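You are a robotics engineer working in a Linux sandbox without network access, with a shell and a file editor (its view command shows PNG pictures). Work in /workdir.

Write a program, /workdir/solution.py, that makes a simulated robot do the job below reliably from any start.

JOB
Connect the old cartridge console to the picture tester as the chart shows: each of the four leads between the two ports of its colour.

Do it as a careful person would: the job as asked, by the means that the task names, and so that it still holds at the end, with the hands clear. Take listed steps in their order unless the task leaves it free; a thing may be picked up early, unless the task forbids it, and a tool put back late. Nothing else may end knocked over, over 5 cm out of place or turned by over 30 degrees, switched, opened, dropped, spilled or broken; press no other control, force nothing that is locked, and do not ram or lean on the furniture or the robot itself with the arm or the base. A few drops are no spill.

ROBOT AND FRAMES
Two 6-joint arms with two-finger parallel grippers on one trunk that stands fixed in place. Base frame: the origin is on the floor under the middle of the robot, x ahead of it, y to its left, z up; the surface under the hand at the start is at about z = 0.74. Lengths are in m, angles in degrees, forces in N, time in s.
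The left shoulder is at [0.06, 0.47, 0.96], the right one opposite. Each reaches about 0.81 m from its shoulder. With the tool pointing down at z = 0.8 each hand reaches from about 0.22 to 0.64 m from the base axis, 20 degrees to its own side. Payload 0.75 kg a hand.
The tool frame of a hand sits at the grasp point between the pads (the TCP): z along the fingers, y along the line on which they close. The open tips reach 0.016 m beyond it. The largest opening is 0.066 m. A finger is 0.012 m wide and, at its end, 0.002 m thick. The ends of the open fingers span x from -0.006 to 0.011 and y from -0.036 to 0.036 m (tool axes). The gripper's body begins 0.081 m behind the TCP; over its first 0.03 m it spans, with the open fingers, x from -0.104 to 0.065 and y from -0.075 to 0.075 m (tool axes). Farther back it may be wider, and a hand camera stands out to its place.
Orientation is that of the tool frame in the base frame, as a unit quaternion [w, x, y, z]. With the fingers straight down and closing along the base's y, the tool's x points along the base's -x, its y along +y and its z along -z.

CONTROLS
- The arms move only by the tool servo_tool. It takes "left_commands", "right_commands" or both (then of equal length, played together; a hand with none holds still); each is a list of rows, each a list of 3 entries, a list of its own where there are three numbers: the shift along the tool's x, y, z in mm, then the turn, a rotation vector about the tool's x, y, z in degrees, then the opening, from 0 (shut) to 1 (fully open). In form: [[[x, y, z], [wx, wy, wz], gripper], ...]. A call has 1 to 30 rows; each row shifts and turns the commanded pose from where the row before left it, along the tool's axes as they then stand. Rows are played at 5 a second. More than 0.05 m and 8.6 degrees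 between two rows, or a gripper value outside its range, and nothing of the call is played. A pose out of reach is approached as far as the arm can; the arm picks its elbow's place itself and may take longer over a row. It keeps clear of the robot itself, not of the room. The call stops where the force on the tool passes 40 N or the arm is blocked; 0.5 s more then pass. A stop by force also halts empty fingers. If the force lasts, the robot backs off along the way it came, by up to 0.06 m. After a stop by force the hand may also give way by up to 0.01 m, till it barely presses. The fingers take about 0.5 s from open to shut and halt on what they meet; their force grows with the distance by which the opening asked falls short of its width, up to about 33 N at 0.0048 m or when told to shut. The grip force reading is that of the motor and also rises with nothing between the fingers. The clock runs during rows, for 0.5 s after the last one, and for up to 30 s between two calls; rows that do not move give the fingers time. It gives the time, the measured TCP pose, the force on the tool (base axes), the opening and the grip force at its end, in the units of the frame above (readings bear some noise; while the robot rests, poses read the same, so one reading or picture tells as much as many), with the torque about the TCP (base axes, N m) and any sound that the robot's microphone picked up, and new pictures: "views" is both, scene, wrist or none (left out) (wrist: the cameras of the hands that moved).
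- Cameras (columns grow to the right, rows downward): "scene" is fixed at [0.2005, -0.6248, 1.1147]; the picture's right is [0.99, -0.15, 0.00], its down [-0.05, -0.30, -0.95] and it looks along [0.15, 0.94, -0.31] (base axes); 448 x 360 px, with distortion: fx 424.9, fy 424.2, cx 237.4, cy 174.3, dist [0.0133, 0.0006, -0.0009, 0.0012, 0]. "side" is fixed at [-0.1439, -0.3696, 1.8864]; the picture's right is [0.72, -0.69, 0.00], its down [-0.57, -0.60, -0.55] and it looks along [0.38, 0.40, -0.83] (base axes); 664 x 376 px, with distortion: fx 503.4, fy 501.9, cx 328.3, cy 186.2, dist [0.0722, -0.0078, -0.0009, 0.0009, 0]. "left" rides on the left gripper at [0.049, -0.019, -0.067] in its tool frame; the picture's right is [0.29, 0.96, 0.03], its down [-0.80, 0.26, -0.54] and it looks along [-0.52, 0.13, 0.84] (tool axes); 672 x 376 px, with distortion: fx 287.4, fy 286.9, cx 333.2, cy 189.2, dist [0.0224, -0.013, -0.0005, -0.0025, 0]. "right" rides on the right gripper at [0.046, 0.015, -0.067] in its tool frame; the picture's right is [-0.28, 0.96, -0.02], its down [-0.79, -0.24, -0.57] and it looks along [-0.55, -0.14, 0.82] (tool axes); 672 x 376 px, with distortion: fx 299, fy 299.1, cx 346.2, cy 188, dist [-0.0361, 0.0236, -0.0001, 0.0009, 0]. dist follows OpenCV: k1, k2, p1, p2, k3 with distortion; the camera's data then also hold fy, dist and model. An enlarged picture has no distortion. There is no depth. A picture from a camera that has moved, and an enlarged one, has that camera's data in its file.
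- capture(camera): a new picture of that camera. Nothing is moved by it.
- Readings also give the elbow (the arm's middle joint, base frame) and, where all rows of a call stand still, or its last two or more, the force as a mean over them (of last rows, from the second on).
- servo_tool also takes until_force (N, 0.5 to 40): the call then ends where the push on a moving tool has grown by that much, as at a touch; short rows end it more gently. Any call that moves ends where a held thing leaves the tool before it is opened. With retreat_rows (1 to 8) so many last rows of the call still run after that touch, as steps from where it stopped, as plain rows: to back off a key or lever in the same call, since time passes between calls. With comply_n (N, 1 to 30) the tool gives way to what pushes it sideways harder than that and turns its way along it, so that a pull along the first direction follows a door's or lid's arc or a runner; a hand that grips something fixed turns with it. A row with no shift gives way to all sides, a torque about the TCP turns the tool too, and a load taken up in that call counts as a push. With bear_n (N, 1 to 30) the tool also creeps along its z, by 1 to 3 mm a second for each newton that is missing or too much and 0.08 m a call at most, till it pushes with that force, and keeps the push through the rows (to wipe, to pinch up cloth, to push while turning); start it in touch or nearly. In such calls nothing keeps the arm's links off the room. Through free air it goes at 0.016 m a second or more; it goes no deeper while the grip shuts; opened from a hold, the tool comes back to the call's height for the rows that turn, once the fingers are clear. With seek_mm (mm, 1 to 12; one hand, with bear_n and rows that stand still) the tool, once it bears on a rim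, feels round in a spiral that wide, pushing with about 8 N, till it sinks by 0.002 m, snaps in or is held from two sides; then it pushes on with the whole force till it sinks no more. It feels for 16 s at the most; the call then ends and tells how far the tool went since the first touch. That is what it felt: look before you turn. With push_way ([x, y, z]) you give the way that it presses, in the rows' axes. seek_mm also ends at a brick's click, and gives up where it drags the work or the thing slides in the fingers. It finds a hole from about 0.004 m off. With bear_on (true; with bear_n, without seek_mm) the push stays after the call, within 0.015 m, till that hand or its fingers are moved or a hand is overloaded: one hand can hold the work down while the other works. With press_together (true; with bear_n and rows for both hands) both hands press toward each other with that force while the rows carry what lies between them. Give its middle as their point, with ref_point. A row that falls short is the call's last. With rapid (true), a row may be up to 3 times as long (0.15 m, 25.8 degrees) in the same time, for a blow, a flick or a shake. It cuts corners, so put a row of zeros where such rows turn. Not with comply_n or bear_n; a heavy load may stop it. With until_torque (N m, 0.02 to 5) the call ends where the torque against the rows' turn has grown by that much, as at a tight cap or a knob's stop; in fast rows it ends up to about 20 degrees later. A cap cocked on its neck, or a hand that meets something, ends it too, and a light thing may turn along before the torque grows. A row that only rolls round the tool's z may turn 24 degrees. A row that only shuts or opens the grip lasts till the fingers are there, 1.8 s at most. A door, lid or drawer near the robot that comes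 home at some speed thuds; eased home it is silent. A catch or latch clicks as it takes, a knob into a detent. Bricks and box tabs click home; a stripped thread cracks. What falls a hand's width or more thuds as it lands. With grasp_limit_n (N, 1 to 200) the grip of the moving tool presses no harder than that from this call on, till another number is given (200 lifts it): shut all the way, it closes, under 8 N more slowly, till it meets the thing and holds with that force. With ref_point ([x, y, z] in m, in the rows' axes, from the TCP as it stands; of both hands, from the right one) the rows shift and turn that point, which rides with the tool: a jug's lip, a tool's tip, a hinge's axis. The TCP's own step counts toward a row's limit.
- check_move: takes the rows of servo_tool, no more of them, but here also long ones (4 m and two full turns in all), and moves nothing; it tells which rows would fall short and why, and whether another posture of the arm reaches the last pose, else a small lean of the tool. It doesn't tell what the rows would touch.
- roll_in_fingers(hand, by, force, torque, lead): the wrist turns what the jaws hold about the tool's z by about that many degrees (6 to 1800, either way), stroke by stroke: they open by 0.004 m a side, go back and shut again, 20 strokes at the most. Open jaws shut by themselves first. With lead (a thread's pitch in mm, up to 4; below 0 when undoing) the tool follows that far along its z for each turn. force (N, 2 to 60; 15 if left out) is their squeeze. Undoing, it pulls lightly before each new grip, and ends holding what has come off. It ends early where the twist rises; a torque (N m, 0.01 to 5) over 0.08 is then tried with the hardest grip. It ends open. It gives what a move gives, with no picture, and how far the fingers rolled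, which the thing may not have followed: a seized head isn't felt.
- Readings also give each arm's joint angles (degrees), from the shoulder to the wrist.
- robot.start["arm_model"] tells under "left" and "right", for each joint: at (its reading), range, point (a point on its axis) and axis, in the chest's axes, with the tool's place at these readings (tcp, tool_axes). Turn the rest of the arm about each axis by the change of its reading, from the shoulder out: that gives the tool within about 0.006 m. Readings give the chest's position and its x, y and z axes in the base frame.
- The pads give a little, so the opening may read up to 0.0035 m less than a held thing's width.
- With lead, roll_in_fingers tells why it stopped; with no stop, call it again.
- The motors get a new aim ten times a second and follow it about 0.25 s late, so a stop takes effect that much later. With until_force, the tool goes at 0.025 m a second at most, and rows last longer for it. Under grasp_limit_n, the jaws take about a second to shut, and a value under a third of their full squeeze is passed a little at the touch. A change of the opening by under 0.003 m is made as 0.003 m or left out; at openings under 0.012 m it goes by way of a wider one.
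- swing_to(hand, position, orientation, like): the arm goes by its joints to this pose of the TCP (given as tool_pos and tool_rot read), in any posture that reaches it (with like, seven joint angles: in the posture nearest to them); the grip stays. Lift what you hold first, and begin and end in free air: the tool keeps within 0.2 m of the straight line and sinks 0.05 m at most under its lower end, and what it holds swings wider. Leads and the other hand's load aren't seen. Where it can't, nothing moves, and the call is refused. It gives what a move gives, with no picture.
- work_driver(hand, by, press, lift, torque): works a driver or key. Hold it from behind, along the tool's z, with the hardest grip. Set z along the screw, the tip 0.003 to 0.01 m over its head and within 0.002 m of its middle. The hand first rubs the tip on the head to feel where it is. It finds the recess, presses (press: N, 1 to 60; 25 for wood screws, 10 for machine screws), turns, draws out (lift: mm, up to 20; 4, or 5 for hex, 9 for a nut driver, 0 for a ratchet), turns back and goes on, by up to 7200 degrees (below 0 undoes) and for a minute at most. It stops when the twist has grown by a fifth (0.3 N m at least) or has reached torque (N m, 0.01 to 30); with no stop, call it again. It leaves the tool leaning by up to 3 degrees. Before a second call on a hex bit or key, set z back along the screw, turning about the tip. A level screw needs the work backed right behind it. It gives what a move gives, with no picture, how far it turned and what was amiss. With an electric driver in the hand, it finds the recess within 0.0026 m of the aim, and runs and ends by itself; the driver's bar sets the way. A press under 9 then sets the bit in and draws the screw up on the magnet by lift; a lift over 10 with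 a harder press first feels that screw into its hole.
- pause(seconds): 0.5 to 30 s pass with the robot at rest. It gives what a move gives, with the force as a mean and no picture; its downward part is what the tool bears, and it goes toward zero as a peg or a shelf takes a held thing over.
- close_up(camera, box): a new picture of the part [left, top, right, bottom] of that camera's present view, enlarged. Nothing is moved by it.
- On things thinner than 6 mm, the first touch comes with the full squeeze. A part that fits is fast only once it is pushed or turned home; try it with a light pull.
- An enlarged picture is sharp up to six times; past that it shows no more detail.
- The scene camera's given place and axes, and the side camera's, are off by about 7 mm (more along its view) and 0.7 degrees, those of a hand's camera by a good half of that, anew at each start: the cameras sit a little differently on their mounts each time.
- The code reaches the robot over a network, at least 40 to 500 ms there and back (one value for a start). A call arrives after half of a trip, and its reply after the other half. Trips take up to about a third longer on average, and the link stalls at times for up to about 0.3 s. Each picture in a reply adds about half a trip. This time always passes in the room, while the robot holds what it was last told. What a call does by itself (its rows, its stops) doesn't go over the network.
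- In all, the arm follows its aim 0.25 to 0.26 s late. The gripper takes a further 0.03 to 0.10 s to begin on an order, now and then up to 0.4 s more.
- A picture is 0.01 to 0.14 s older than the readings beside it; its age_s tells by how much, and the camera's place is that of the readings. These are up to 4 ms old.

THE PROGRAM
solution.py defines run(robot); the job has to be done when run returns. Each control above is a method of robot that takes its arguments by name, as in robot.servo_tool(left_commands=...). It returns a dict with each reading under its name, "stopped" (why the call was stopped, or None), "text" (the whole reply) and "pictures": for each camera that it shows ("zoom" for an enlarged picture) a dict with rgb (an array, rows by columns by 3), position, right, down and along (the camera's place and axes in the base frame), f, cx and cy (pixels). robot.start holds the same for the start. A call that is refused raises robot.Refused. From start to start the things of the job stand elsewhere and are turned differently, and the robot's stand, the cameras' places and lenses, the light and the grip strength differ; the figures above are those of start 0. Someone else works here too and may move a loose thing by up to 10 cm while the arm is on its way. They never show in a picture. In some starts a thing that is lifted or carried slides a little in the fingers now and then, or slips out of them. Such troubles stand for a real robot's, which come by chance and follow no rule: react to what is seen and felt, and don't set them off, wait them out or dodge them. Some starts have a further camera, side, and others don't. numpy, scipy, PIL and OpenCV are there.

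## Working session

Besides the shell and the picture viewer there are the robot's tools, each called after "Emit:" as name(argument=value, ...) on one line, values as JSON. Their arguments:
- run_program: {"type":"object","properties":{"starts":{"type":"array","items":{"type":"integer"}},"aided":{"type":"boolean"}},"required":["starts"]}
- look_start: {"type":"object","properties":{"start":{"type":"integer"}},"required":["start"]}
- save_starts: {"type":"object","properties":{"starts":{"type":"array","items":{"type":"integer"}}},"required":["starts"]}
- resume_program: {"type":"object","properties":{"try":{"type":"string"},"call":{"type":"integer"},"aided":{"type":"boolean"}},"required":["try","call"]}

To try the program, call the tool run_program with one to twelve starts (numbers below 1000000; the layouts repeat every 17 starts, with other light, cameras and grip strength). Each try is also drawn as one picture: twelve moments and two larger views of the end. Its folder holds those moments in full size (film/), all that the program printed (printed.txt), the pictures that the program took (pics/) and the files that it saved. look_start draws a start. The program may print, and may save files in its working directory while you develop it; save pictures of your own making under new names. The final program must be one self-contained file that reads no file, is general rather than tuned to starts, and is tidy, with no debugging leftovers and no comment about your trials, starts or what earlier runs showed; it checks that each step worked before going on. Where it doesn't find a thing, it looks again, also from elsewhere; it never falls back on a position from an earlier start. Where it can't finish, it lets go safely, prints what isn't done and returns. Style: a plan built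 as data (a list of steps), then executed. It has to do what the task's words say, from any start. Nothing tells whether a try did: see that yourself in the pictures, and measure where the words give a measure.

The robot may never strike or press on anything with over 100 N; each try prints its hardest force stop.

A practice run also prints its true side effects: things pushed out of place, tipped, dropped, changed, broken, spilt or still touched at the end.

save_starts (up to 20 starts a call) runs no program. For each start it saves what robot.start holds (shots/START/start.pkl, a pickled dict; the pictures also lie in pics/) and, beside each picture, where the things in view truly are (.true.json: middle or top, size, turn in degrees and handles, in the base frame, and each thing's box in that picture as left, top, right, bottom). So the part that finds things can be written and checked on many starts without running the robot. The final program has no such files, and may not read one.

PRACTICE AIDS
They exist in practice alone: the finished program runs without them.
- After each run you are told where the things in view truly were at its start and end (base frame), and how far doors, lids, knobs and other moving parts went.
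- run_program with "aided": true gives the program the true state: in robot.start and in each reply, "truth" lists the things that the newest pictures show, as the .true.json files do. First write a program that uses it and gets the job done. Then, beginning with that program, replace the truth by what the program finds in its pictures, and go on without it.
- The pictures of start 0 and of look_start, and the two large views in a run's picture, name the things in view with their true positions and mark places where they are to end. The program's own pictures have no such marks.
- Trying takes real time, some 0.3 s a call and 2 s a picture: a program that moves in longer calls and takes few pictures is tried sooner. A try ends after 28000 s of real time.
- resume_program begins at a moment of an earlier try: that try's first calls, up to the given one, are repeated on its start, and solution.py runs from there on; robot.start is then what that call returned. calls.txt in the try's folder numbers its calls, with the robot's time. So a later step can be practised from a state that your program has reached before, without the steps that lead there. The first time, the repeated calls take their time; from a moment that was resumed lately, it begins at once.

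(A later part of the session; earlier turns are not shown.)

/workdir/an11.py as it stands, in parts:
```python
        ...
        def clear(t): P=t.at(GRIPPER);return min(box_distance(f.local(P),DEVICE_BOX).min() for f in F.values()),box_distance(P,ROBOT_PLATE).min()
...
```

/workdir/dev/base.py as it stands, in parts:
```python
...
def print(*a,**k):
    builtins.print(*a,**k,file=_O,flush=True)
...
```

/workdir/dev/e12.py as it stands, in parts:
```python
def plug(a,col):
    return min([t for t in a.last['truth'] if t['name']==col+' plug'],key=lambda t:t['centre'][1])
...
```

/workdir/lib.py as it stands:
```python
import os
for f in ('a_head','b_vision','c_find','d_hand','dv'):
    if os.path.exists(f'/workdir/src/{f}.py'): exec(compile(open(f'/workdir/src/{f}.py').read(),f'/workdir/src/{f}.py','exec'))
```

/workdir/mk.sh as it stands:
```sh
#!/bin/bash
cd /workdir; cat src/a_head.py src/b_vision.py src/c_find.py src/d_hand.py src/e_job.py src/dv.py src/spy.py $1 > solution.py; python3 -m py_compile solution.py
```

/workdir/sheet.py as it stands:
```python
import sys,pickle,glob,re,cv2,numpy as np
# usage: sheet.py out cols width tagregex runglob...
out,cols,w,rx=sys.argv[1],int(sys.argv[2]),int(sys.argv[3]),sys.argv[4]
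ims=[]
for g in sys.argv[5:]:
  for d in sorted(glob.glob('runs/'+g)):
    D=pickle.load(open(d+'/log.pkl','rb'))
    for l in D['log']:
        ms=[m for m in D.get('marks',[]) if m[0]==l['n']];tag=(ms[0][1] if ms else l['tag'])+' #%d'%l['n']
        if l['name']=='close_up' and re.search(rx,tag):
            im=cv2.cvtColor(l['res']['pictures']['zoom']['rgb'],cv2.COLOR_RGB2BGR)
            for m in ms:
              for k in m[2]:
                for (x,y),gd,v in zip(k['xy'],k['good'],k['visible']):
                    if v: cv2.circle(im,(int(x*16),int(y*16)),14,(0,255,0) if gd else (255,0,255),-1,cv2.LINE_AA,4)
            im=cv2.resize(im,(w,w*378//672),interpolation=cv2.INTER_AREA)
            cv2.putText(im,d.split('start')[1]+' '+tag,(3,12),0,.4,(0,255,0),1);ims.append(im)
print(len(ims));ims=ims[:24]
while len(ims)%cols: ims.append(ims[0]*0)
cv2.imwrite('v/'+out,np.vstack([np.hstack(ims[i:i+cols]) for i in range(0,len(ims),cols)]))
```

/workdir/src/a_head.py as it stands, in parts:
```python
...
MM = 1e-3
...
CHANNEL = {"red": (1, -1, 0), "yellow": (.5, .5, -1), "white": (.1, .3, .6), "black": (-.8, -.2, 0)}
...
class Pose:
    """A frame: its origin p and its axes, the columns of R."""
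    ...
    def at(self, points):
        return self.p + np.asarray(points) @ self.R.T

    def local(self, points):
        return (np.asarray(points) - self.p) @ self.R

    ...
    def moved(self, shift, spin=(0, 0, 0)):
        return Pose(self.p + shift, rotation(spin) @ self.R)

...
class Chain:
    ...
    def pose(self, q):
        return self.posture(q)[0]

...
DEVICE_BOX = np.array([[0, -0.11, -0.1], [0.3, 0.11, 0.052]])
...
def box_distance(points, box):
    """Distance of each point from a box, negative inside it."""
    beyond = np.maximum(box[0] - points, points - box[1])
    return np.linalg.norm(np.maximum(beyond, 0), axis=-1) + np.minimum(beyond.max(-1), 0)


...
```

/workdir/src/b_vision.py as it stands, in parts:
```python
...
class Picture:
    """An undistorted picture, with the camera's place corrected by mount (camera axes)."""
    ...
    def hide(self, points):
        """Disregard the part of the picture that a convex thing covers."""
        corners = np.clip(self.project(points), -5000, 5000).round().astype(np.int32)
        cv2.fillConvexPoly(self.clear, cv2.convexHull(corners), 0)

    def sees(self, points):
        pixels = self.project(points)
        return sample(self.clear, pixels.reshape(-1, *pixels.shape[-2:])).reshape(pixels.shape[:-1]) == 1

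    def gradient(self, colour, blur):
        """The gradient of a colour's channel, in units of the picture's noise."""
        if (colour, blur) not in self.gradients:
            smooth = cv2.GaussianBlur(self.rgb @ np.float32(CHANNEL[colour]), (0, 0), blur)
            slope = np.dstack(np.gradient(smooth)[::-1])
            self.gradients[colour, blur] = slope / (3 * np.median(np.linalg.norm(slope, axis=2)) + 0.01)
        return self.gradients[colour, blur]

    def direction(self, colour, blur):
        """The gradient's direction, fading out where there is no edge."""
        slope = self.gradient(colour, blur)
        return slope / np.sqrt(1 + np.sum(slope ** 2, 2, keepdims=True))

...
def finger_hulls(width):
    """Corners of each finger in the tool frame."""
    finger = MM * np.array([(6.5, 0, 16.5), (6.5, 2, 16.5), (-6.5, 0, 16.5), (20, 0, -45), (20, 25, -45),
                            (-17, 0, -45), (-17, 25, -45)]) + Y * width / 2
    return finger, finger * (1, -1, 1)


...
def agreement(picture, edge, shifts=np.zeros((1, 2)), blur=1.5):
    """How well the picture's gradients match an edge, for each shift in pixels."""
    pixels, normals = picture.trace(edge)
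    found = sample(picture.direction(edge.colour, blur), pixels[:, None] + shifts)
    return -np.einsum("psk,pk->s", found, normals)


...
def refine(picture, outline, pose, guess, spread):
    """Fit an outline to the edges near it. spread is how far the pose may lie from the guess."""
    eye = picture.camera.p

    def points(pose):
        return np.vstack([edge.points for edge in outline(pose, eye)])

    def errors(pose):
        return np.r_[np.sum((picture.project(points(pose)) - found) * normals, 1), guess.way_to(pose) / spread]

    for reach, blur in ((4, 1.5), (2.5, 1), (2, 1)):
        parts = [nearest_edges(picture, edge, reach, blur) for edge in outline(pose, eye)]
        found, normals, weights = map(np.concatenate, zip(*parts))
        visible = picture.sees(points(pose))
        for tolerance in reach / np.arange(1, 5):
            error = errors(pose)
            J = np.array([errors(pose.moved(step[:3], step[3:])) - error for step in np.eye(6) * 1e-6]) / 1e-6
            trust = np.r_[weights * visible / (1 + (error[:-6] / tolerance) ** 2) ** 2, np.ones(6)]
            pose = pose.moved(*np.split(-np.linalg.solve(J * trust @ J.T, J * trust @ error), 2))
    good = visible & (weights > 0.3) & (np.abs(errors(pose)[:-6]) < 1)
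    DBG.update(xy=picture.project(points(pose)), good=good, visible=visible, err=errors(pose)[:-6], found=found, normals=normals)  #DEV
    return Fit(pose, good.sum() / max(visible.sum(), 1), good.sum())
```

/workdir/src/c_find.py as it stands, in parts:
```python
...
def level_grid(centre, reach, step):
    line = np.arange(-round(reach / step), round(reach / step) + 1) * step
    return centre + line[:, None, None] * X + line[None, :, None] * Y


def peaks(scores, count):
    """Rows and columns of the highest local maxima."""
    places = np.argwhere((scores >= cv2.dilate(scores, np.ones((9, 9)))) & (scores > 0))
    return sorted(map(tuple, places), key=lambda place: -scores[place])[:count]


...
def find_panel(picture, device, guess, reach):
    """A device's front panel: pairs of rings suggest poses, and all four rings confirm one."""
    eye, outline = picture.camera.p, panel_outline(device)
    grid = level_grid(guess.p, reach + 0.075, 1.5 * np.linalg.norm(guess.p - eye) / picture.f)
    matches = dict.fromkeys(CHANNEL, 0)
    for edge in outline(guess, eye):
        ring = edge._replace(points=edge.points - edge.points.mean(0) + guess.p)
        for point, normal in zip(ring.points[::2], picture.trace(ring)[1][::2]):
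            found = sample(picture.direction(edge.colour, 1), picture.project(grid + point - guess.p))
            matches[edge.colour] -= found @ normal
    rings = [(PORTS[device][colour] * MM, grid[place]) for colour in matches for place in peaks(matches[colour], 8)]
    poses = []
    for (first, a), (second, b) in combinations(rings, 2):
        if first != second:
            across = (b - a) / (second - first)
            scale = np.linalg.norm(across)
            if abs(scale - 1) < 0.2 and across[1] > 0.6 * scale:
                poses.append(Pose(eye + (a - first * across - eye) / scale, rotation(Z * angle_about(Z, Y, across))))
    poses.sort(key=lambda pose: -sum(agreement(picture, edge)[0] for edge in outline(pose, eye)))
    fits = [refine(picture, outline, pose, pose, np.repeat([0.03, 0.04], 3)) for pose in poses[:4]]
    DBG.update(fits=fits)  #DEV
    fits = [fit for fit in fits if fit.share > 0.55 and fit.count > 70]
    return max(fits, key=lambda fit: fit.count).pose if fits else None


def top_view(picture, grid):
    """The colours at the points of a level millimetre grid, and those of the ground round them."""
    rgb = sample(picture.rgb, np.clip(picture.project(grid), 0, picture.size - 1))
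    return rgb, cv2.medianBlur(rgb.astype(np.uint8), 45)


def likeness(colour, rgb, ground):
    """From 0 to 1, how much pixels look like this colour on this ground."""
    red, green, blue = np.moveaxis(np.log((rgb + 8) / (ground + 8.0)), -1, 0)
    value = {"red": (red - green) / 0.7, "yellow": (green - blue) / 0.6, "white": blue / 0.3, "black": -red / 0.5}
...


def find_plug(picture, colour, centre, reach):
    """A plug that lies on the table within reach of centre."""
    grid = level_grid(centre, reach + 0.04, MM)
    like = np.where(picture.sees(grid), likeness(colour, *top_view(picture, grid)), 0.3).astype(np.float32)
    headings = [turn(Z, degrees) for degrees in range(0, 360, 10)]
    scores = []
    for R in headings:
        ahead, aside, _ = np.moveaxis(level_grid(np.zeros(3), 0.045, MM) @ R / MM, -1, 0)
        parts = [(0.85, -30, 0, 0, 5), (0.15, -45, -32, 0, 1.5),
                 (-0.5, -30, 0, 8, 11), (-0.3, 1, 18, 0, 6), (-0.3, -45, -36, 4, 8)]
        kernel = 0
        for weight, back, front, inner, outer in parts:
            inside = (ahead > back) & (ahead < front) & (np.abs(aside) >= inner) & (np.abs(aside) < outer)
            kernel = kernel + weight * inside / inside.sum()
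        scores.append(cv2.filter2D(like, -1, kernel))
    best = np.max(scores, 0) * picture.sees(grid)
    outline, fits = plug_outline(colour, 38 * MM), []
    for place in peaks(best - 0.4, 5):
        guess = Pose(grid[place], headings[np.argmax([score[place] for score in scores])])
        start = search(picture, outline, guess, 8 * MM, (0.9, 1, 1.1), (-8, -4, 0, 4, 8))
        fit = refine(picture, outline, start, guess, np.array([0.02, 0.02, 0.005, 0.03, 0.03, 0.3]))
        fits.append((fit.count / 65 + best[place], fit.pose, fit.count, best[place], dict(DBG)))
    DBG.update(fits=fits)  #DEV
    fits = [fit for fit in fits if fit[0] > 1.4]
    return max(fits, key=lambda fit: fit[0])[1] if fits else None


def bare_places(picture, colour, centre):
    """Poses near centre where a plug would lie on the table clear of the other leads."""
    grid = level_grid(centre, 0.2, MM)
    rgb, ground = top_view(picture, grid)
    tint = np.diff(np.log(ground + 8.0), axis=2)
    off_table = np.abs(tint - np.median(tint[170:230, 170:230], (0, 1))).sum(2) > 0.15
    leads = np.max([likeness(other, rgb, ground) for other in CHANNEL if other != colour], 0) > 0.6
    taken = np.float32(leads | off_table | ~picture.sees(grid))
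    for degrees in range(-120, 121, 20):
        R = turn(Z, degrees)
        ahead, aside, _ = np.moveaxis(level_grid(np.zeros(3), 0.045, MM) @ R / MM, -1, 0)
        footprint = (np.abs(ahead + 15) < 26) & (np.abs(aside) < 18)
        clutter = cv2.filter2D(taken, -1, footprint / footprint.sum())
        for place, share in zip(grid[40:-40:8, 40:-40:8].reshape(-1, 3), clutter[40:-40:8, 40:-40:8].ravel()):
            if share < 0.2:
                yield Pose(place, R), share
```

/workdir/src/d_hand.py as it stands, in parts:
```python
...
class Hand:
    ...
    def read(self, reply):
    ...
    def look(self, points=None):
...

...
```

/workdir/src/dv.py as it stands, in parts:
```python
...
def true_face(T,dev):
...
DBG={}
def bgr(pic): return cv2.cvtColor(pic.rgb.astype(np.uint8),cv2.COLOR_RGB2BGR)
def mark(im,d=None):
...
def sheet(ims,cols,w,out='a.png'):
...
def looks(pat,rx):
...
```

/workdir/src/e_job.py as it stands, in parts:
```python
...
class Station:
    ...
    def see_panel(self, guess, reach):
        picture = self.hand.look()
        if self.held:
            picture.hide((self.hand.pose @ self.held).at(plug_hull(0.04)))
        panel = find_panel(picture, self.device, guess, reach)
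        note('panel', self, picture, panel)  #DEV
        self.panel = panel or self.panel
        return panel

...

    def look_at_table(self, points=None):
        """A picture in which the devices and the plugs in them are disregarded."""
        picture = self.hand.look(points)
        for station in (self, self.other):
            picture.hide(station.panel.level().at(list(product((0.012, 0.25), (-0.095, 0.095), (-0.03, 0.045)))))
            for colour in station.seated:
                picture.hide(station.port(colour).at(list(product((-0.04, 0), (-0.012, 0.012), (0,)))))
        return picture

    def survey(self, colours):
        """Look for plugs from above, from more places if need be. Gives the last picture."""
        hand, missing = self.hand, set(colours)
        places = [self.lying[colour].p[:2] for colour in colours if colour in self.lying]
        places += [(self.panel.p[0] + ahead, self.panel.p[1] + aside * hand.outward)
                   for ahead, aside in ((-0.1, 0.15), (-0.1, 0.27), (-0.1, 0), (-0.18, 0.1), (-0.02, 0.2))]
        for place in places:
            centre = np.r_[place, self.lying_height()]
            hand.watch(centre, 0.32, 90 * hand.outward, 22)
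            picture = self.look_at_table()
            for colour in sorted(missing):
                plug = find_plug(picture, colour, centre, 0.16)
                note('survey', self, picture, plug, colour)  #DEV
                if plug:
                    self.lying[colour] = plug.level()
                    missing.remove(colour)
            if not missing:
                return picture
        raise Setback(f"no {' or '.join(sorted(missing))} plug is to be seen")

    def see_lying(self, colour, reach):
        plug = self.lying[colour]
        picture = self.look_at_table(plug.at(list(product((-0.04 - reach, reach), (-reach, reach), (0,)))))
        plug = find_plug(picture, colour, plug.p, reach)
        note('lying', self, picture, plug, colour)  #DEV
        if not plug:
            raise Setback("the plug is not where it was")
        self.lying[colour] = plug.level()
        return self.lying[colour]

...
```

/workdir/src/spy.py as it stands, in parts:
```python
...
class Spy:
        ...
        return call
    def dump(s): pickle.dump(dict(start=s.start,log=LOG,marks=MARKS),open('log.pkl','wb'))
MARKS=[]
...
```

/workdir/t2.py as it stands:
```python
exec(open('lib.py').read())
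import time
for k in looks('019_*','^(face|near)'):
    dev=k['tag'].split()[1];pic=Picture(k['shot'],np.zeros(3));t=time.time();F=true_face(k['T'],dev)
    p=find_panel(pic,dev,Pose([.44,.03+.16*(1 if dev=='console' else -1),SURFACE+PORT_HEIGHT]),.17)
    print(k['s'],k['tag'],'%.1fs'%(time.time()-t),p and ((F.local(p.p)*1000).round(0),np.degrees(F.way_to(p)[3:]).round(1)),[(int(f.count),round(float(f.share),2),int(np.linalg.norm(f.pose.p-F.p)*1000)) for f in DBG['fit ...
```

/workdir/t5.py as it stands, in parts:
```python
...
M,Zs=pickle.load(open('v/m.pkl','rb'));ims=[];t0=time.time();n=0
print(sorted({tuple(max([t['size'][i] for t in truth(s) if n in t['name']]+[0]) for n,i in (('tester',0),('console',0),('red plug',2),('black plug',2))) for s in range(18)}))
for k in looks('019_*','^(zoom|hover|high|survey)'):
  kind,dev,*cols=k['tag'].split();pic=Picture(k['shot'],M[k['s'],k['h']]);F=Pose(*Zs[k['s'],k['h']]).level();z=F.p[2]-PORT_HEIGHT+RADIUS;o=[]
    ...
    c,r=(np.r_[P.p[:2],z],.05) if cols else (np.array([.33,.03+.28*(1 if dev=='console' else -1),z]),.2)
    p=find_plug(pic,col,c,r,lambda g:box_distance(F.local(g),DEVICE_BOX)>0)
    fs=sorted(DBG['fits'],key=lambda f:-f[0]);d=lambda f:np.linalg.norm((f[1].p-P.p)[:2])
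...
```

```bash
cd /workdir && head -c 9000 runs/020_*/out.txt
```

```text
  #9 panel [494 -51 782][-1.8 -0.8 6.0] [(236, 0.89), (235, 0.89), (235, 0.89), (235, 0.89)]
  #12 panel [491 -67 785][-3.6 -2.0 4.1] [(227, 0.86), (225, 0.85), (225, 0.85), (221, 0.84)]
mount [-2.7 0.8 -0.8]
  #20 panel [479 295 753][-0.7 2.3 9.1] [(253, 0.96), (253, 0.96), (252, 0.95), (253, 0.96)]
  #23 panel [495 279 771][-2.8 2.2 9.3] [(243, 0.92), (243, 0.92), (243, 0.92), (242, 0.92)]
mount [-0.6 2.1 4.7]
== tester yellow
  #30 survey yellow [391 -141 754] -91 [(53, 0.98), (29, 0.71)]
  #34 lying yellow [395 -129 745] -91 [(65, 1.0), (35, 0.76)]
  #36 lying yellow [395 -126 749] -90 [(63, 1.0), (35, 0.77)]
     sink [-0.2 0.4 14.7] [-2 -3 1]
     sink [-0.2 0.1 10.3] [-4 -6 1]
     sink [0.4 0.7 6.8] [-5 -6 2]
     sink [0.4 0.5 4.4] [3 5 3]
     sink [0.7 0.8 4.4] [-5 -6 7]
  #44 down err[-0.8 0.7 4.4] F[-5 -6 7] toolz[35 -0]  room16
  #45 shut 0.0097
  #52 panel [489 -69 782][-4.0 -1.5 4.4] [(218, 0.83), (218, 0.83), (206, 0.78), (219, 0.83)]
  #53 held [12.8 -0.3 22.8] tilt 31.8 yaw 0.3 51 1.0 tip[-30.9 -0.5 67.2] ang[-0.8 2.5] F[3 3 -0] f802
  #53 roll 0 25.0
  #56 held [13.7 -0.3 22.0] tilt 31.5 yaw 0.3 54 1.0 tip[-12.4 0.1 3.6] ang[-0.1 0.0] F[-1 -2 1] f1419
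  #57 port d[-3.6 4.4 -0.2] 182 0.85 tip[-8.8 -4.2 3.7] ang[-0.4 -0.2] F[-1 -2 1]
  #59 port d[0.0 0.2 0.1] 173 0.79 tip[-2.8 0.2 0.1] ang[0.0 0.1] F[-3 -3 1]
  #60 adv tip[-1.1 0.5 0.2] ang[0.1 0.3] F[-2 -3 1]
  #61 adv tip[-0.6 0.1 -0.1] ang[-0.0 0.2] F[-3 -4 2]
  #62 feel tip[0.5 -0.2 -0.1] ang[-0.1 0.3] F[-5 -2 1]
  #63 feel tip[0.8 -0.4 -0.2] ang[-0.2 0.1] F[-8 1 -0]
  #64 held [13.6 -0.3 21.9] tilt 31.3 yaw 0.4 53 1.0 tip[0.7 -0.4 -0.1] ang[-0.3 0.3] F[-8 1 -0] f1281
  #65 port d[-0.3 -0.1 -0.1] 153 0.75 tip[1.0 -0.2 -0.0] ang[-0.2 0.2] F[-8 1 -0]
  #66 push 7 tip[1.2 -0.2 -0.1] ang[-0.2 0.3] F[-10 -5 1]
  #67 push 8 tip[1.9 -0.0 -0.6] ang[-0.3 0.2] F[-11 -4 2]
  #68 push 9 tip[1.9 0.0 -0.7] ang[-0.4 0.3] F[-11 -4 2]
  #69 push 11 tip[1.9 0.1 -0.7] ang[-0.3 0.2] F[-13 -3 1]
  #70 push 12 tip[1.9 0.1 -0.7] ang[-0.1 0.2] F[-11 -2 0]
  #71 push 13 tip[2.9 0.2 -0.8] ang[-0.5 0.2] F[-15 -2 1]
  #72 push 14 tip[3.1 0.4 -0.7] ang[-0.3 0.2] F[-14 -2 2]
  #73 push 15 tip[4.0 0.3 -1.1] ang[-0.1 0.2] F[-20 -5 7]
  #74 push 17 tip[4.0 0.2 -1.1] ang[-0.5 0.2] F[-16 -0 2]
  #75 push 18 tip[4.7 0.2 -1.0] ang[0.2 0.3] F[-17 -4 4]
   #76 EVENT servo_tool snap None
  #76 push 19 tip[7.5 0.1 -1.2] ang[0.2 0.7] F[-16 -0 3]
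  #77 held [14.7 -0.1 22.5] tilt 28.1 yaw 0.9 57 0.97 tip[8.7 -0.2 -0.7] ang[-0.3 3.9] F[-16 -0 3] f1180
  #78 port d[-0.0 -0.3 -0.5] 121 0.71 tip[8.8 0.1 -0.2] ang[-0.3 3.9] F[-16 -0 3]
  #78 seated tip[8.8 0.1 -0.2] ang[-0.3 3.9] F[-16 -0 3]
== console white
  #87 survey white [458 427 740] 91 [(35, 0.97), (28, 0.78)]
  #91 lying white None [(20, 0.89), (27, 0.76)]
SETBACK the plug is not where it was
== tester black
  #99 survey black [318 -278 750] -92 [(59, 0.95), (41, 0.66)]
  #102 lying black [316 -264 748] -90 [(62, 0.95), (24, 0.75)]
  #104 lying black [317 -261 751] -90 [(59, 0.88), (31, 0.73)]
     sink [-0.1 0.7 13.8] [-2 -1 1]
     sink [1.8 1.5 11.3] [0 0 2]
     sink [0.1 -1.2 7.8] [1 0 1]
     sink [-1.2 -0.2 4.0] [-1 -1 1]
     sink [0.1 -0.5 2.4] [-2 -2 2]
     sink [0.4 -0.4 2.3] [-5 -5 12]
  #112 down err[0.4 0.4 2.3] F[-5 -5 12] toolz[35 -0]  room76
  #113 shut 0.0097
  #119 panel [487 -67 776][-3.4 -1.8 5.0] [(179, 0.68), (181, 0.69), (147, 0.56), (180, 0.68)]
  #120 held [12.9 -0.3 22.0] tilt 32.6 yaw 0.3 50 1.0 tip[-35.2 2.3 74.3] ang[-0.8 1.6] F[2 3 -0] f802
  #120 roll 0 25.0
  #123 held [13.1 -0.5 22.0] tilt 32.1 yaw 0.2 51 1.0 tip[-11.9 1.3 3.4] ang[0.1 -0.5] F[-2 -2 2] f1419
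  #124 port d[-4.9 4.6 0.3] 69 0.97 tip[-7.1 -3.2 2.7] ang[-0.1 -0.4] F[-2 -2 2]
  #126 port d[0.3 -0.1 0.3] 68 1.0 tip[-3.0 0.7 -0.4] ang[0.2 -0.3] F[-4 -3 1]
  #127 adv tip[-1.0 -0.9 -0.4] ang[-0.1 -0.3] F[-1 -3 1]
  #128 adv tip[0.2 -0.6 0.1] ang[-0.4 0.1] F[-4 -2 2]
  #129 feel tip[1.4 -0.4 0.1] ang[-0.2 0.1] F[-6 -1 -1]
  #130 feel tip[1.7 0.1 0.2] ang[-0.2 0.2] F[-9 -2 0]
  #131 held [12.9 -0.4 22.1] tilt 32.3 yaw 0.2 51 1.0 tip[1.6 0.0 -0.1] ang[-0.3 -0.0] F[-9 -2 0] f1281
  #132 port d[-0.0 0.1 -0.0] 59 0.98 tip[1.7 -0.0 -0.2] ang[-0.3 -0.1] F[-9 -2 0]
  #133 push 7 tip[2.5 -0.0 -0.4] ang[0.1 -0.2] F[-9 -2 -0]
  #134 push 8 tip[3.1 -0.1 -0.7] ang[0.3 -0.3] F[-8 1 1]
  #135 push 9 tip[3.9 -0.1 -0.8] ang[0.2 -0.2] F[-13 -2 0]
  #136 push 11 tip[4.3 0.0 -0.7] ang[-0.0 -0.0] F[-12 1 0]
  #137 push 12 tip[4.4 -0.0 -0.8] ang[0.1 -0.0] F[-13 -1 3]
  #138 push 13 tip[5.7 -0.4 -0.8] ang[0.2 0.1] F[-14 -2 -0]
  #139 push 14 tip[5.9 -0.4 -0.9] ang[0.6 0.0] F[-17 -1 2]
  #140 push 15 tip[6.1 -0.4 -1.0] ang[0.5 0.0] F[-16 -1 3]
  #141 push 17 tip[7.3 -0.5 -1.1] ang[0.8 0.1] F[-17 -2 4]
   #142 EVENT servo_tool snap None
  #142 push 18 tip[11.2 -2.1 -1.2] ang[0.7 0.5] F[-15 1 2]
  #143 held [14.8 -0.4 23.1] tilt 28.6 yaw 0.5 53 0.87 tip[13.2 -2.2 -0.4] ang[0.4 4.2] F[-15 1 2] f1191
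  #144 port d[1.4 -2.5 3.0] 23 0.52 tip[11.2 0.3 -3.5] ang[-0.1 4.1] F[-15 2 2]
SETBACK the port is not where it was
```

```bash
cd /workdir && python3 sheet.py a.png 3 640 '#(87|91|53|57|65|124|131|143|144)$' '020_*'
```

```text
9
```

View /workdir/v/a.png

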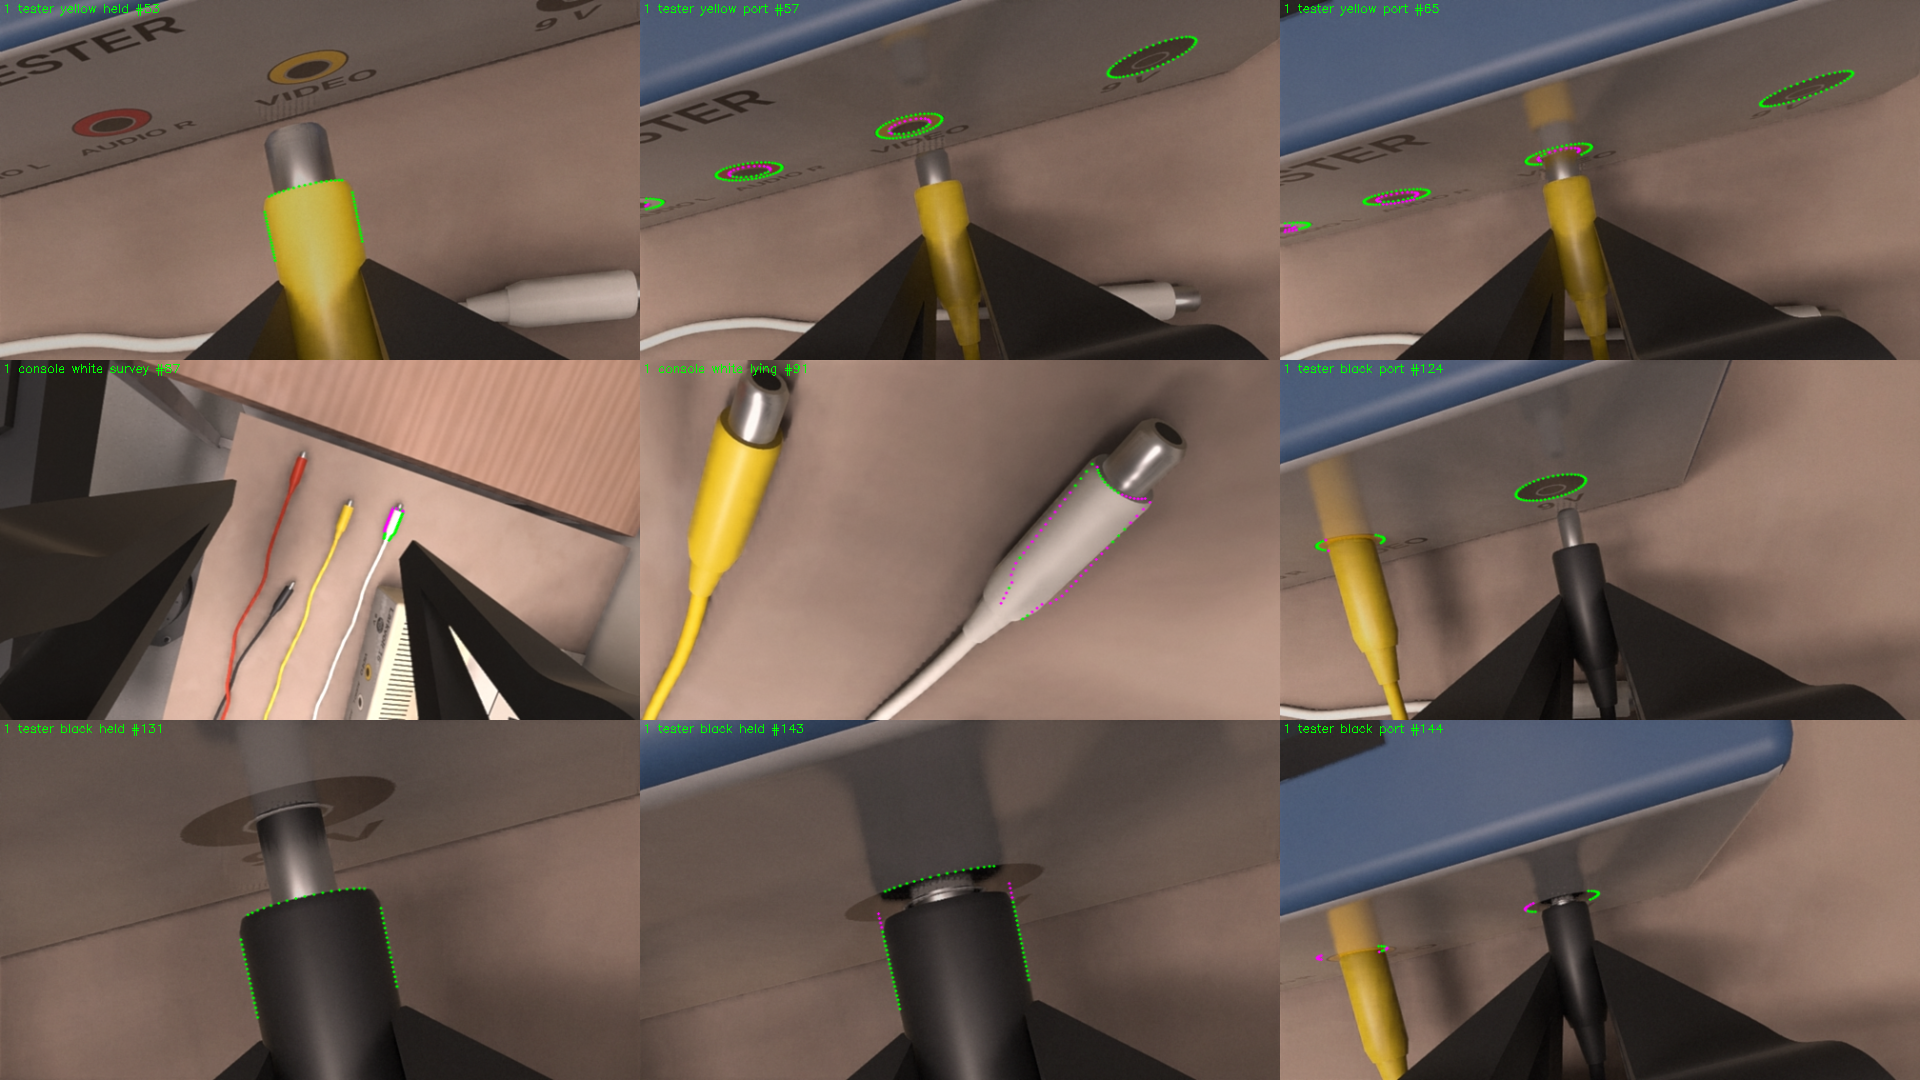

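```bash
cd /workdir && cat >> src/spy.py <<'EOF'
CASES=[]
def _rec(f):
    def g(pic,*a):
        r=f(pic,*a);enc=lambda x:('P',x.p,x.R) if isinstance(x,Pose) else x
        CASES.append(dict(f=f.__name__,n=SPY[0].n,cam=pic.camera.p,clear=cv2.imencode('.png',pic.clear.astype(np.uint8))[1],args=[enc(x) for x in a],res=enc(r),tag=TAG[0]));return r
    return g
find_plug=_rec(find_plug);find_panel=_rec(find_panel)
EOF
sed -i 's/marks=MARKS/marks=MARKS,cases=CASES/' src/spy.py
cat >> src/dv.py <<'EOF'
def cases(pat,f,ns=None):
    dec=lambda x:Pose(x[1],x[2]) if isinstance(x,tuple) and len(x)==3 and isinstance(x[0],str) else x
    for d in sorted(glob.glob('/workdir/runs/'+pat)):
        D=pickle.load(open(d+'/log.pkl','rb'))
        for c in D['cases']:
            if c['f']==f and (ns is None or c['n'] in ns):
                l=D['log'][c['n']-1];pic=Picture(l['res']['pictures']['zoom'],np.zeros(3));pic.camera.p=c['cam'];pic.clear=cv2.imdecode(c['clear'],0).astype(np.float32)
                yield d.split('start')[1],c['n'],pic,[dec(x) for x in c['args']],dec(c['res'])
EOF
cat > t6.py <<'EOF'
exec(open('lib.py').read())
ims=[]
for k in looks('020_*','#(87|91)$'):
    pic=Picture(k['shot'],np.array([-.6,2.1,4.7])*MM)
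    p=find_plug(pic,'white',np.array([.458,.427,.742]),.04);fs=sorted(DBG['fits'],key=lambda f:-f[3]);f=fs[0];print(f[1].p,f[2],f[3],f[4]['err'].round(1))
    xy=f[4]['xy'];c=xy.mean(0);r=np.ptp(xy,axis=0).max()*.7;S=300/r;A=np.array([[S,0,300-c[0]*S],[0,S,300-c[1]*S]])
    im=cv2.warpAffine(bgr(pic),A,(600,600),flags=cv2.INTER_CUBIC);d=dict(f[4]);d['xy']=xy*S+A[:,2];ims.append(mark(im,d))
    g=np.linalg.norm(pic.gradient('white',1),axis=2);ims.append(cv2.cvtColor(cv2.warpAffine(np.uint8(np.clip(g*60,0,255)),A,(600,600)),cv2.COLOR_GRAY2BGR))
sheet(ims,4,450)
EOF
python3 t6.py
```

```text
[0.4577 0.4273 0.7409] 35 0.98197114 [ 0.4  0.2  0.2  0.1  0.1  0.1  0.1  0.2  0.1  0.1  0.1  0.2  0.2  0.3  0.3  0.4  0.6  0.6  0.8  0.2  0.2  0.2  0.2  0.3  2.2  1.8  1.6  1.5  1.5  1.5  1.5  1.5  1.5  1.4  1.4  1.4  1.5  1.5  1.5
  1.4  1.6  1.5  1.4  0.7  0.7  0.7  0.5  0.5  0.8  0.8  0.  -0.   0.8  0.9  0.9  0.9 -0.4  0.9  0.9 -0.1  0.   0.1  0.2  1.   1. ]
[0.4989 0.4424 0.7517] 43 0.9060118 [ 0.1 -0.  -0.1 -0.1 -0.  -0.2 -0.1  0.1 -0.1  0.1 -0.   0.1 -0.   0.  -0.1 -0.1 -0.2 -2.   2.9  2.9  2.9  2.8  2.8  0.8  0.7 -0.5 -0.2  1.1  0.3 -0.  -0.6  0.4  0.4  0.1 -0.8 -0.2  0.1 -0.2 -0.3
 -0.9 -1.3  1.   1.   3.1  3.1  1.7  1.2  3.1  3.3  3.3  2.3  1.6  1.1  0.6  0.2  0.  -0.3 -0.4 -0.3 -0.4 -0.2 -0.   0.2  0.3  0.5]
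```

View /workdir/v/a.png

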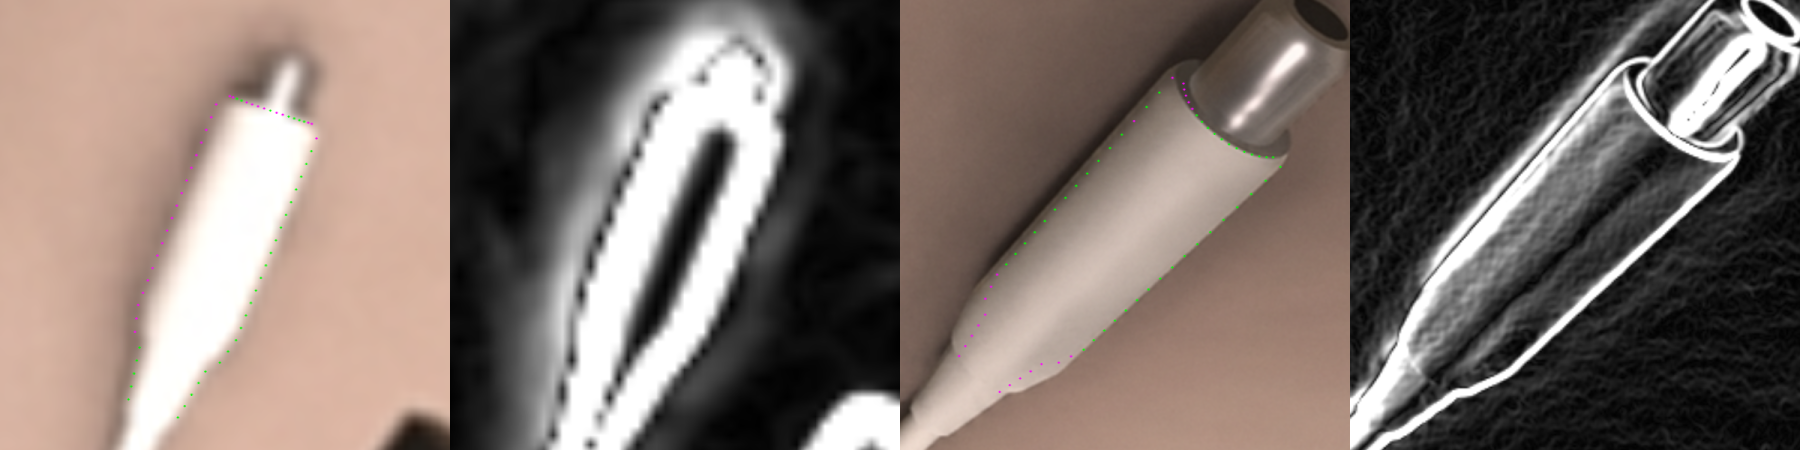

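```bash
cd /workdir && python3 - <<'EOF'
s=open('src/b_vision.py').read()
s=s.replace('''"""The gradient of a colour's channel, in units of the picture's noise."""''','''"""The gradient of a colour's channel without smooth shading, in units of the picture's noise."""''')
s=s.replace('''            smooth = cv2.GaussianBlur(self.rgb @ np.float32(CHANNEL[colour]), (0, 0), blur)
            slope = np.dstack(np.gradient(smooth)[::-1])
''','''            channel = self.rgb @ np.float32(CHANNEL[colour])
            band = cv2.GaussianBlur(channel, (0, 0), blur) - cv2.GaussianBlur(channel, (0, 0), 3 * blur)
            slope = np.dstack(np.gradient(band)[::-1])
''').replace("axis=2)) + 0.01)","axis=2)) + 0.3 / blur)")
s=s.replace('''    for reach, blur in ((4, 1.5), (2.5, 1), (2, 1)):''','''    enlarged = np.linalg.norm(pose.p - eye) / picture.f < 0.17 * MM
    for reach, blur in [(9, 2)] * int(enlarged) + [(4, 1.5), (2.5, 1), (2, 1)]:''').replace("[:-6]) < 1)","[:-6]) < 1.5)")
open('src/b_vision.py','w').write(s)
s=open('src/c_find.py').read()
s=s.replace("(0.9, 1, 1.1), (-8, -4, 0, 4, 8)","(0.88, 0.94, 1, 1.06, 1.12), (-5, 0, 5)").replace("0.02, 0.02, 0.005,","0.02, 0.02, 0.008,")
open('src/c_find.py','w').write(s)
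s=open('t5.py').read()
a=s.index("print(sorted");b=s.index("for k in")
s=s[:a]+s[b:]
s=s.replace(",lambda g:box_distance(F.local(g),DEVICE_BOX)>0","").replace(">1.33",">1.3").replace("<1.55","<1.6")
open('t5.py','w').write(s)
EOF
python3 t6.py | cut -c1-40 | grep '^\[0'; (python3 t2.py | sed 's/array//g; s/  */ /g' | awk -F'\\[\\(' '{print $2}' | cut -c1-15 | tr '\n' ' ') & python3 t5.py; wait
```

```text
[0.459  0.4272 0.7381] 59 0.98197114 [ 0
[0.4951 0.4322 0.7582] 19 0.9060118 [-0.
233, 1.0, 22),  42, 0.16, 182), 216, 1.0, 24),  264, 1.0, 18),  264, 1.0, 33),  230, 1.0, 29),  238, 1.0, 12),  125, 0.47, 72), 264, 1.0, 18),  242, 1.0, 12),  240, 1.0, 18),  264, 1.0, 13),  264, 1.0, 35),  45, 0.21, 172), 264, 1.0, 20),  264, 1.0, 8), ( 252, 0.95, 27), 264, 1.0, 18),  245, 0.93, 22), 264, 1.0, 13),  262, 0.99, 10), 264, 1.0, 10),  256, 0.97, 12), 264, 1.0, 8), ( 11 survey tester white True [(48, 0.93, 27), (39, 0.76, 52), (41, 0.51, 207)]
11 high tester white True [(59, 0.93, 16), (37, 0.78, 45), (34, 0.51, 76)]
11 hover tester white True [(65, 0.95, 7), (46, 0.81, 37), (12, 0.5, 78)]
11 hover tester red True [(63, 0.99, 11), (38, 0.75, 41), (18, 0.46, 85)]
11 zoom tester red True [(64, 0.99, 11), (37, 0.75, 35), (20, 0.44, 80)]
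11 survey console white True [(59, 0.99, 11), (44, 0.73, 201), (42, 0.71, 226)]
11 high console black True [(54, 0.92, 9), (37, 0.74, 41), (36, 0.71, 42)]
11 hover console white True [(65, 0.96, 6), (46, 0.79, 37), (13, 0.48, 72)]
13 hover tester white True [(65, 0.91, 7), (40, 0.76, 23), (19, 0.4, 63)]
13 survey console white True [(59, 0.92, 10), (38, 0.75, 172), (36, 0.77, 43)]
13 survey console black True [(59, 0.88, 9), (45, 0.72, 329), (37, 0.71, 41)]
13 hover console white True [(62, 0.93, 7), (46, 0.76, 36), (14, 0.44, 78)]
13 hover console red True [(63, 0.98, 8), (38, 0.74, 44), (18, 0.46, 86)]
13 zoom console red True [(65, 0.98, 8), (41, 0.75, 39)]
17 survey tester white True [(59, 0.96, 9), (34, 0.79, 30), (37, 0.47, 249)]
17 survey tester black True [(48, 0.83, 12), (47, 0.64, 22), (27, 0.66, 153)]
17 high tester white True [(59, 0.96, 7), (32, 0.85, 31), (19, 0.45, 78)]
17 hover tester white True [(62, 0.94, 1), (45, 0.84, 30), (19, 0.43, 81)]
17 zoom tester red True [(65, 1.0, 6), (41, 0.76, 29), (19, 0.43, 74)]
17 hover tester yellow True [(64, 1.0, 5), (39, 0.75, 28), (17, 0.52, 80)]
17 survey console red True [(38, 0.89, 8), (34, 0.67, 29), (22, 0.51, 362)]
17 survey console white True [(42, 0.87, 8), (42, 0.7, 303), (36, 0.67, 64)]
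17 survey console black False [(42, 0.58, 214), (40, 0.6, 208), (35, 0.61, 198)]
17 high console black True [(52, 0.87, 5), (42, 0.66, 26), (37, 0.68, 30)]
17 hover console yellow True [(63, 1.0, 6), (38, 0.73, 30), (28, 0.74, 36)]
17 high console white True [(60, 0.93, 2), (34, 0.78, 33), (33, 0.49, 76)]
17 hover console white True [(61, 0.9, 3), (45, 0.79, 32), (22, 0.47, 78)]
17 zoom console red True [(65, 0.98, 6), (38, 0.75, 30), (18, 0.4, 75)]
2 survey tester black True [(61, 0.86, 27), (43, 0.67, 53), (29, 0.54, 332)]
2 high tester white True [(59, 0.94, 21), (34, 0.82, 54), (20, 0.58, 74)]
2 hover tester white True [(62, 0.89, 12), (48, 0.81, 42), (9, 0.56, 100)]
2 survey console white True [(47, 0.96, 21), (47, 0.76, 177), (41, 0.81, 56)]
2 survey console black True [(50, 0.72, 24), (35, 0.77, 122), (32, 0.79, 142)]
2 high console black True [(39, 0.8, 17), (35, 0.66, 52), (30, 0.49, 75)]
2 hover console black True [(54, 0.76, 12), (34, 0.57, 85), (30, 0.62, 46)]
2 zoom console black False [(56, 0.55, 49), (36, 0.77, 13), (39, 0.58, 39)]
2 high console white True [(58, 0.94, 14), (34, 0.81, 50), (26, 0.56, 80)]
2 hover console white True [(62, 0.93, 11), (45, 0.81, 41), (4, 0.53, 78)]
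2 hover console red True [(63, 1.0, 9), (39, 0.73, 39), (6, 0.52, 84)]
3 survey tester white True [(58, 0.96, 11), (37, 0.8, 37), (35, 0.73, 204)]
3 high tester white True [(57, 0.96, 6), (38, 0.81, 38), (25, 0.46, 67)]
3 hover tester white True [(58, 0.93, 5), (43, 0.81, 37), (24, 0.61, 81)]
3 hover tester red True [(64, 0.98, 7), (39, 0.73, 30), (11, 0.47, 80)]
3 zoom tester red True [(63, 0.97, 7), (37, 0.73, 30), (17, 0.43, 75)]
3 zoom tester black True [(61, 0.92, 7), (41, 0.77, 31), (14, 0.7, 40)]
3 survey console white True [(59, 0.96, 1), (37, 0.76, 36), (34, 0.71, 167)]
3 hover console white True [(61, 0.95, 4), (44, 0.8, 34), (18, 0.47, 86)]
3 zoom console red True [(64, 0.96, 1), (40, 0.75, 30), (21, 0.43, 80)]
9 survey console red True [(62, 0.99, 15), (37, 0.73, 43), (18, 0.42, 125)]
9 survey console white True [(52, 0.95, 18), (36, 0.8, 48), (38, 0.67, 47)]
9 hover console yellow True [(63, 1.0, 2), (40, 0.75, 31), (15, 0.45, 64)]
9 hover console white True [(64, 0.95, 2), (44, 0.82, 33), (28, 0.53, 78)]
9 hover console red True [(64, 1.0, 1), (37, 0.74, 31), (7, 0.46, 78)]
142 160.2271683216095
```

```bash
cd /workdir && python3 - <<'EOF'
s=open('src/c_find.py').read()
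s=s.replace('''    like = np.where(picture.sees(grid), likeness(colour, *top_view(picture, grid)), 0.3).astype(np.float32)
''','''    rgb, ground = top_view(picture, grid)
    like = np.where(picture.sees(grid), likeness(colour, rgb, ground), 0.3).astype(np.float32)
    border = cv2.morphologyEx(np.log(ground + np.float32(8)), cv2.MORPH_GRADIENT, np.ones((15, 15))).max(2)
''').replace("best = np.max(scores, 0) * picture.sees(grid)","best = (np.max(scores, 0) - np.clip(border - 0.15, 0, 0.25)) * picture.sees(grid)")
s=s.replace("fit.count / 65 + best[place]","fit.count / 100 + best[place]").replace("> 1.4]","> 1.15]").replace("peaks(best - 0.4, 5)","peaks(best - 0.55, 4)")
open('src/c_find.py','w').write(s)
s=open('t5.py').read()
s=s.replace("(zoom|hover","(hover").replace("if not ok or fs[0][0]<1.6 or max(wrong+[0])>1.3:","if not ok or fs[0][0]<1.3 or max(wrong+[0])>fs[0][0]-.2 or any(f[0]>1.1 and d(f)>.07 for f in fs):")
open('t5.py','w').write(s)
s=open('src/e_job.py').read()
s=s.replace("self.look_at_table(plug.at(list(product((-0.04 - reach, reach), (-reach, reach), (0,)))))","self.look_at_table()").replace("def look_at_table(self, points=None)","def look_at_table(self)").replace("self.hand.look(points)","self.hand.look()")
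open('src/e_job.py','w').write(s)
EOF
(python3 t2.py | grep None) & python3 t5.py; wait
```

```text
11 near tester 2.4s None [(42, 0.16, 182), (40, 0.18, 168), (42, 0.19, 164), (45, 0.17, 136)]
13 near console 3.2s None [(125, 0.47, 72), (90, 0.42, 14), (96, 0.36, 115), (104, 0.39, 120)]
2 near tester 3.0s None [(45, 0.21, 172), (72, 0.39, 218), (35, 0.17, 137), (51, 0.29, 197)]
11 survey console white True [(59, 0.99, 11), (42, 0.71, 226), (41, 0.72, 201)]
17 survey tester black True [(48, 0.83, 12), (47, 0.64, 22), (31, 0.56, 196)]
17 hover tester black True [(58, 0.62, 5), (32, 0.62, 35), (28, 0.56, 38)]
17 survey console red True [(38, 0.89, 8), (34, 0.67, 29)]
17 survey console white True [(42, 0.87, 8), (42, 0.69, 303), (33, 0.69, 28)]
17 survey console black False [(36, 0.6, 198)]
2 survey console black True [(50, 0.72, 24), (35, 0.77, 122), (33, 0.63, 136)]
2 high console black True [(39, 0.8, 17), (35, 0.65, 52)]
9 survey tester red [] []
119 104.85370707511902
```

```bash
cd /workdir && python3 - <<'EOF'
s=open('src/c_find.py').read()
s=s.replace('''    best = (np.max(scores, 0) - np.clip(border - 0.15, 0, 0.25)) * picture.sees(grid)''','''    best = (np.max(scores, 0) - np.clip(border - 0.15, 0, 0.12)) * picture.sees(grid)''').replace("best - 0.55","best - 0.5")
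s=s.replace('''    grid = level_grid(guess.p, reach + 0.075, 1.5 * np.linalg.norm(guess.p - eye) / picture.f)
''','''    pixel = picture.camera.local(guess.p)[2] / picture.f
    blur = max(1, round(MM / pixel))
    grid = level_grid(guess.p, reach + 0.075, 1.2 * MM)
''').replace("picture.direction(edge.colour, 1)","picture.direction(edge.colour, blur)").replace("agreement(picture, edge)[0]","agreement(picture, edge, blur=blur + 0.5)[0]").replace("peaks(matches[colour], 8)","peaks(matches[colour], 12)")
open('src/c_find.py','w').write(s)
EOF
cat > t2.py <<'EOF'
exec(open('lib.py').read())
import time
rng=np.random.default_rng(0);n=0;t=time.time()
for k in list(looks('019_*','^(face|near)'))+list(looks('020_*','#(9|12|20|23|52|119)$')):
  dev='tester' if k['h']=='right' else 'console';pic=Picture(k['shot'],np.zeros(3));F=true_face(k['T'],dev);far=np.linalg.norm(pic.camera.p-F.p)>.25
  [pic.hide(k['tool'].at(f)) for f in finger_hulls(k['w'])]
  for i in range(3):
    g=Pose(F.p+rng.uniform(-1,1,3)*[.08,.1,.012]) if far else F.moved(rng.uniform(-1,1,3)*[.02,.02,.008]);p=find_panel(pic,dev,g,.17 if far else .04);n+=1
    if p is None or np.linalg.norm(p.p-F.p)>.06: print(k['s'],k['tag'],k['n'],far,[(int(f.count),round(float(f.share),2),int(np.linalg.norm(f.pose.p-F.p)*1000)) for f in DBG['fits']])
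print(n,time.time()-t)
EOF
python3 t2.py
```

```text
90 249.79342198371887
```

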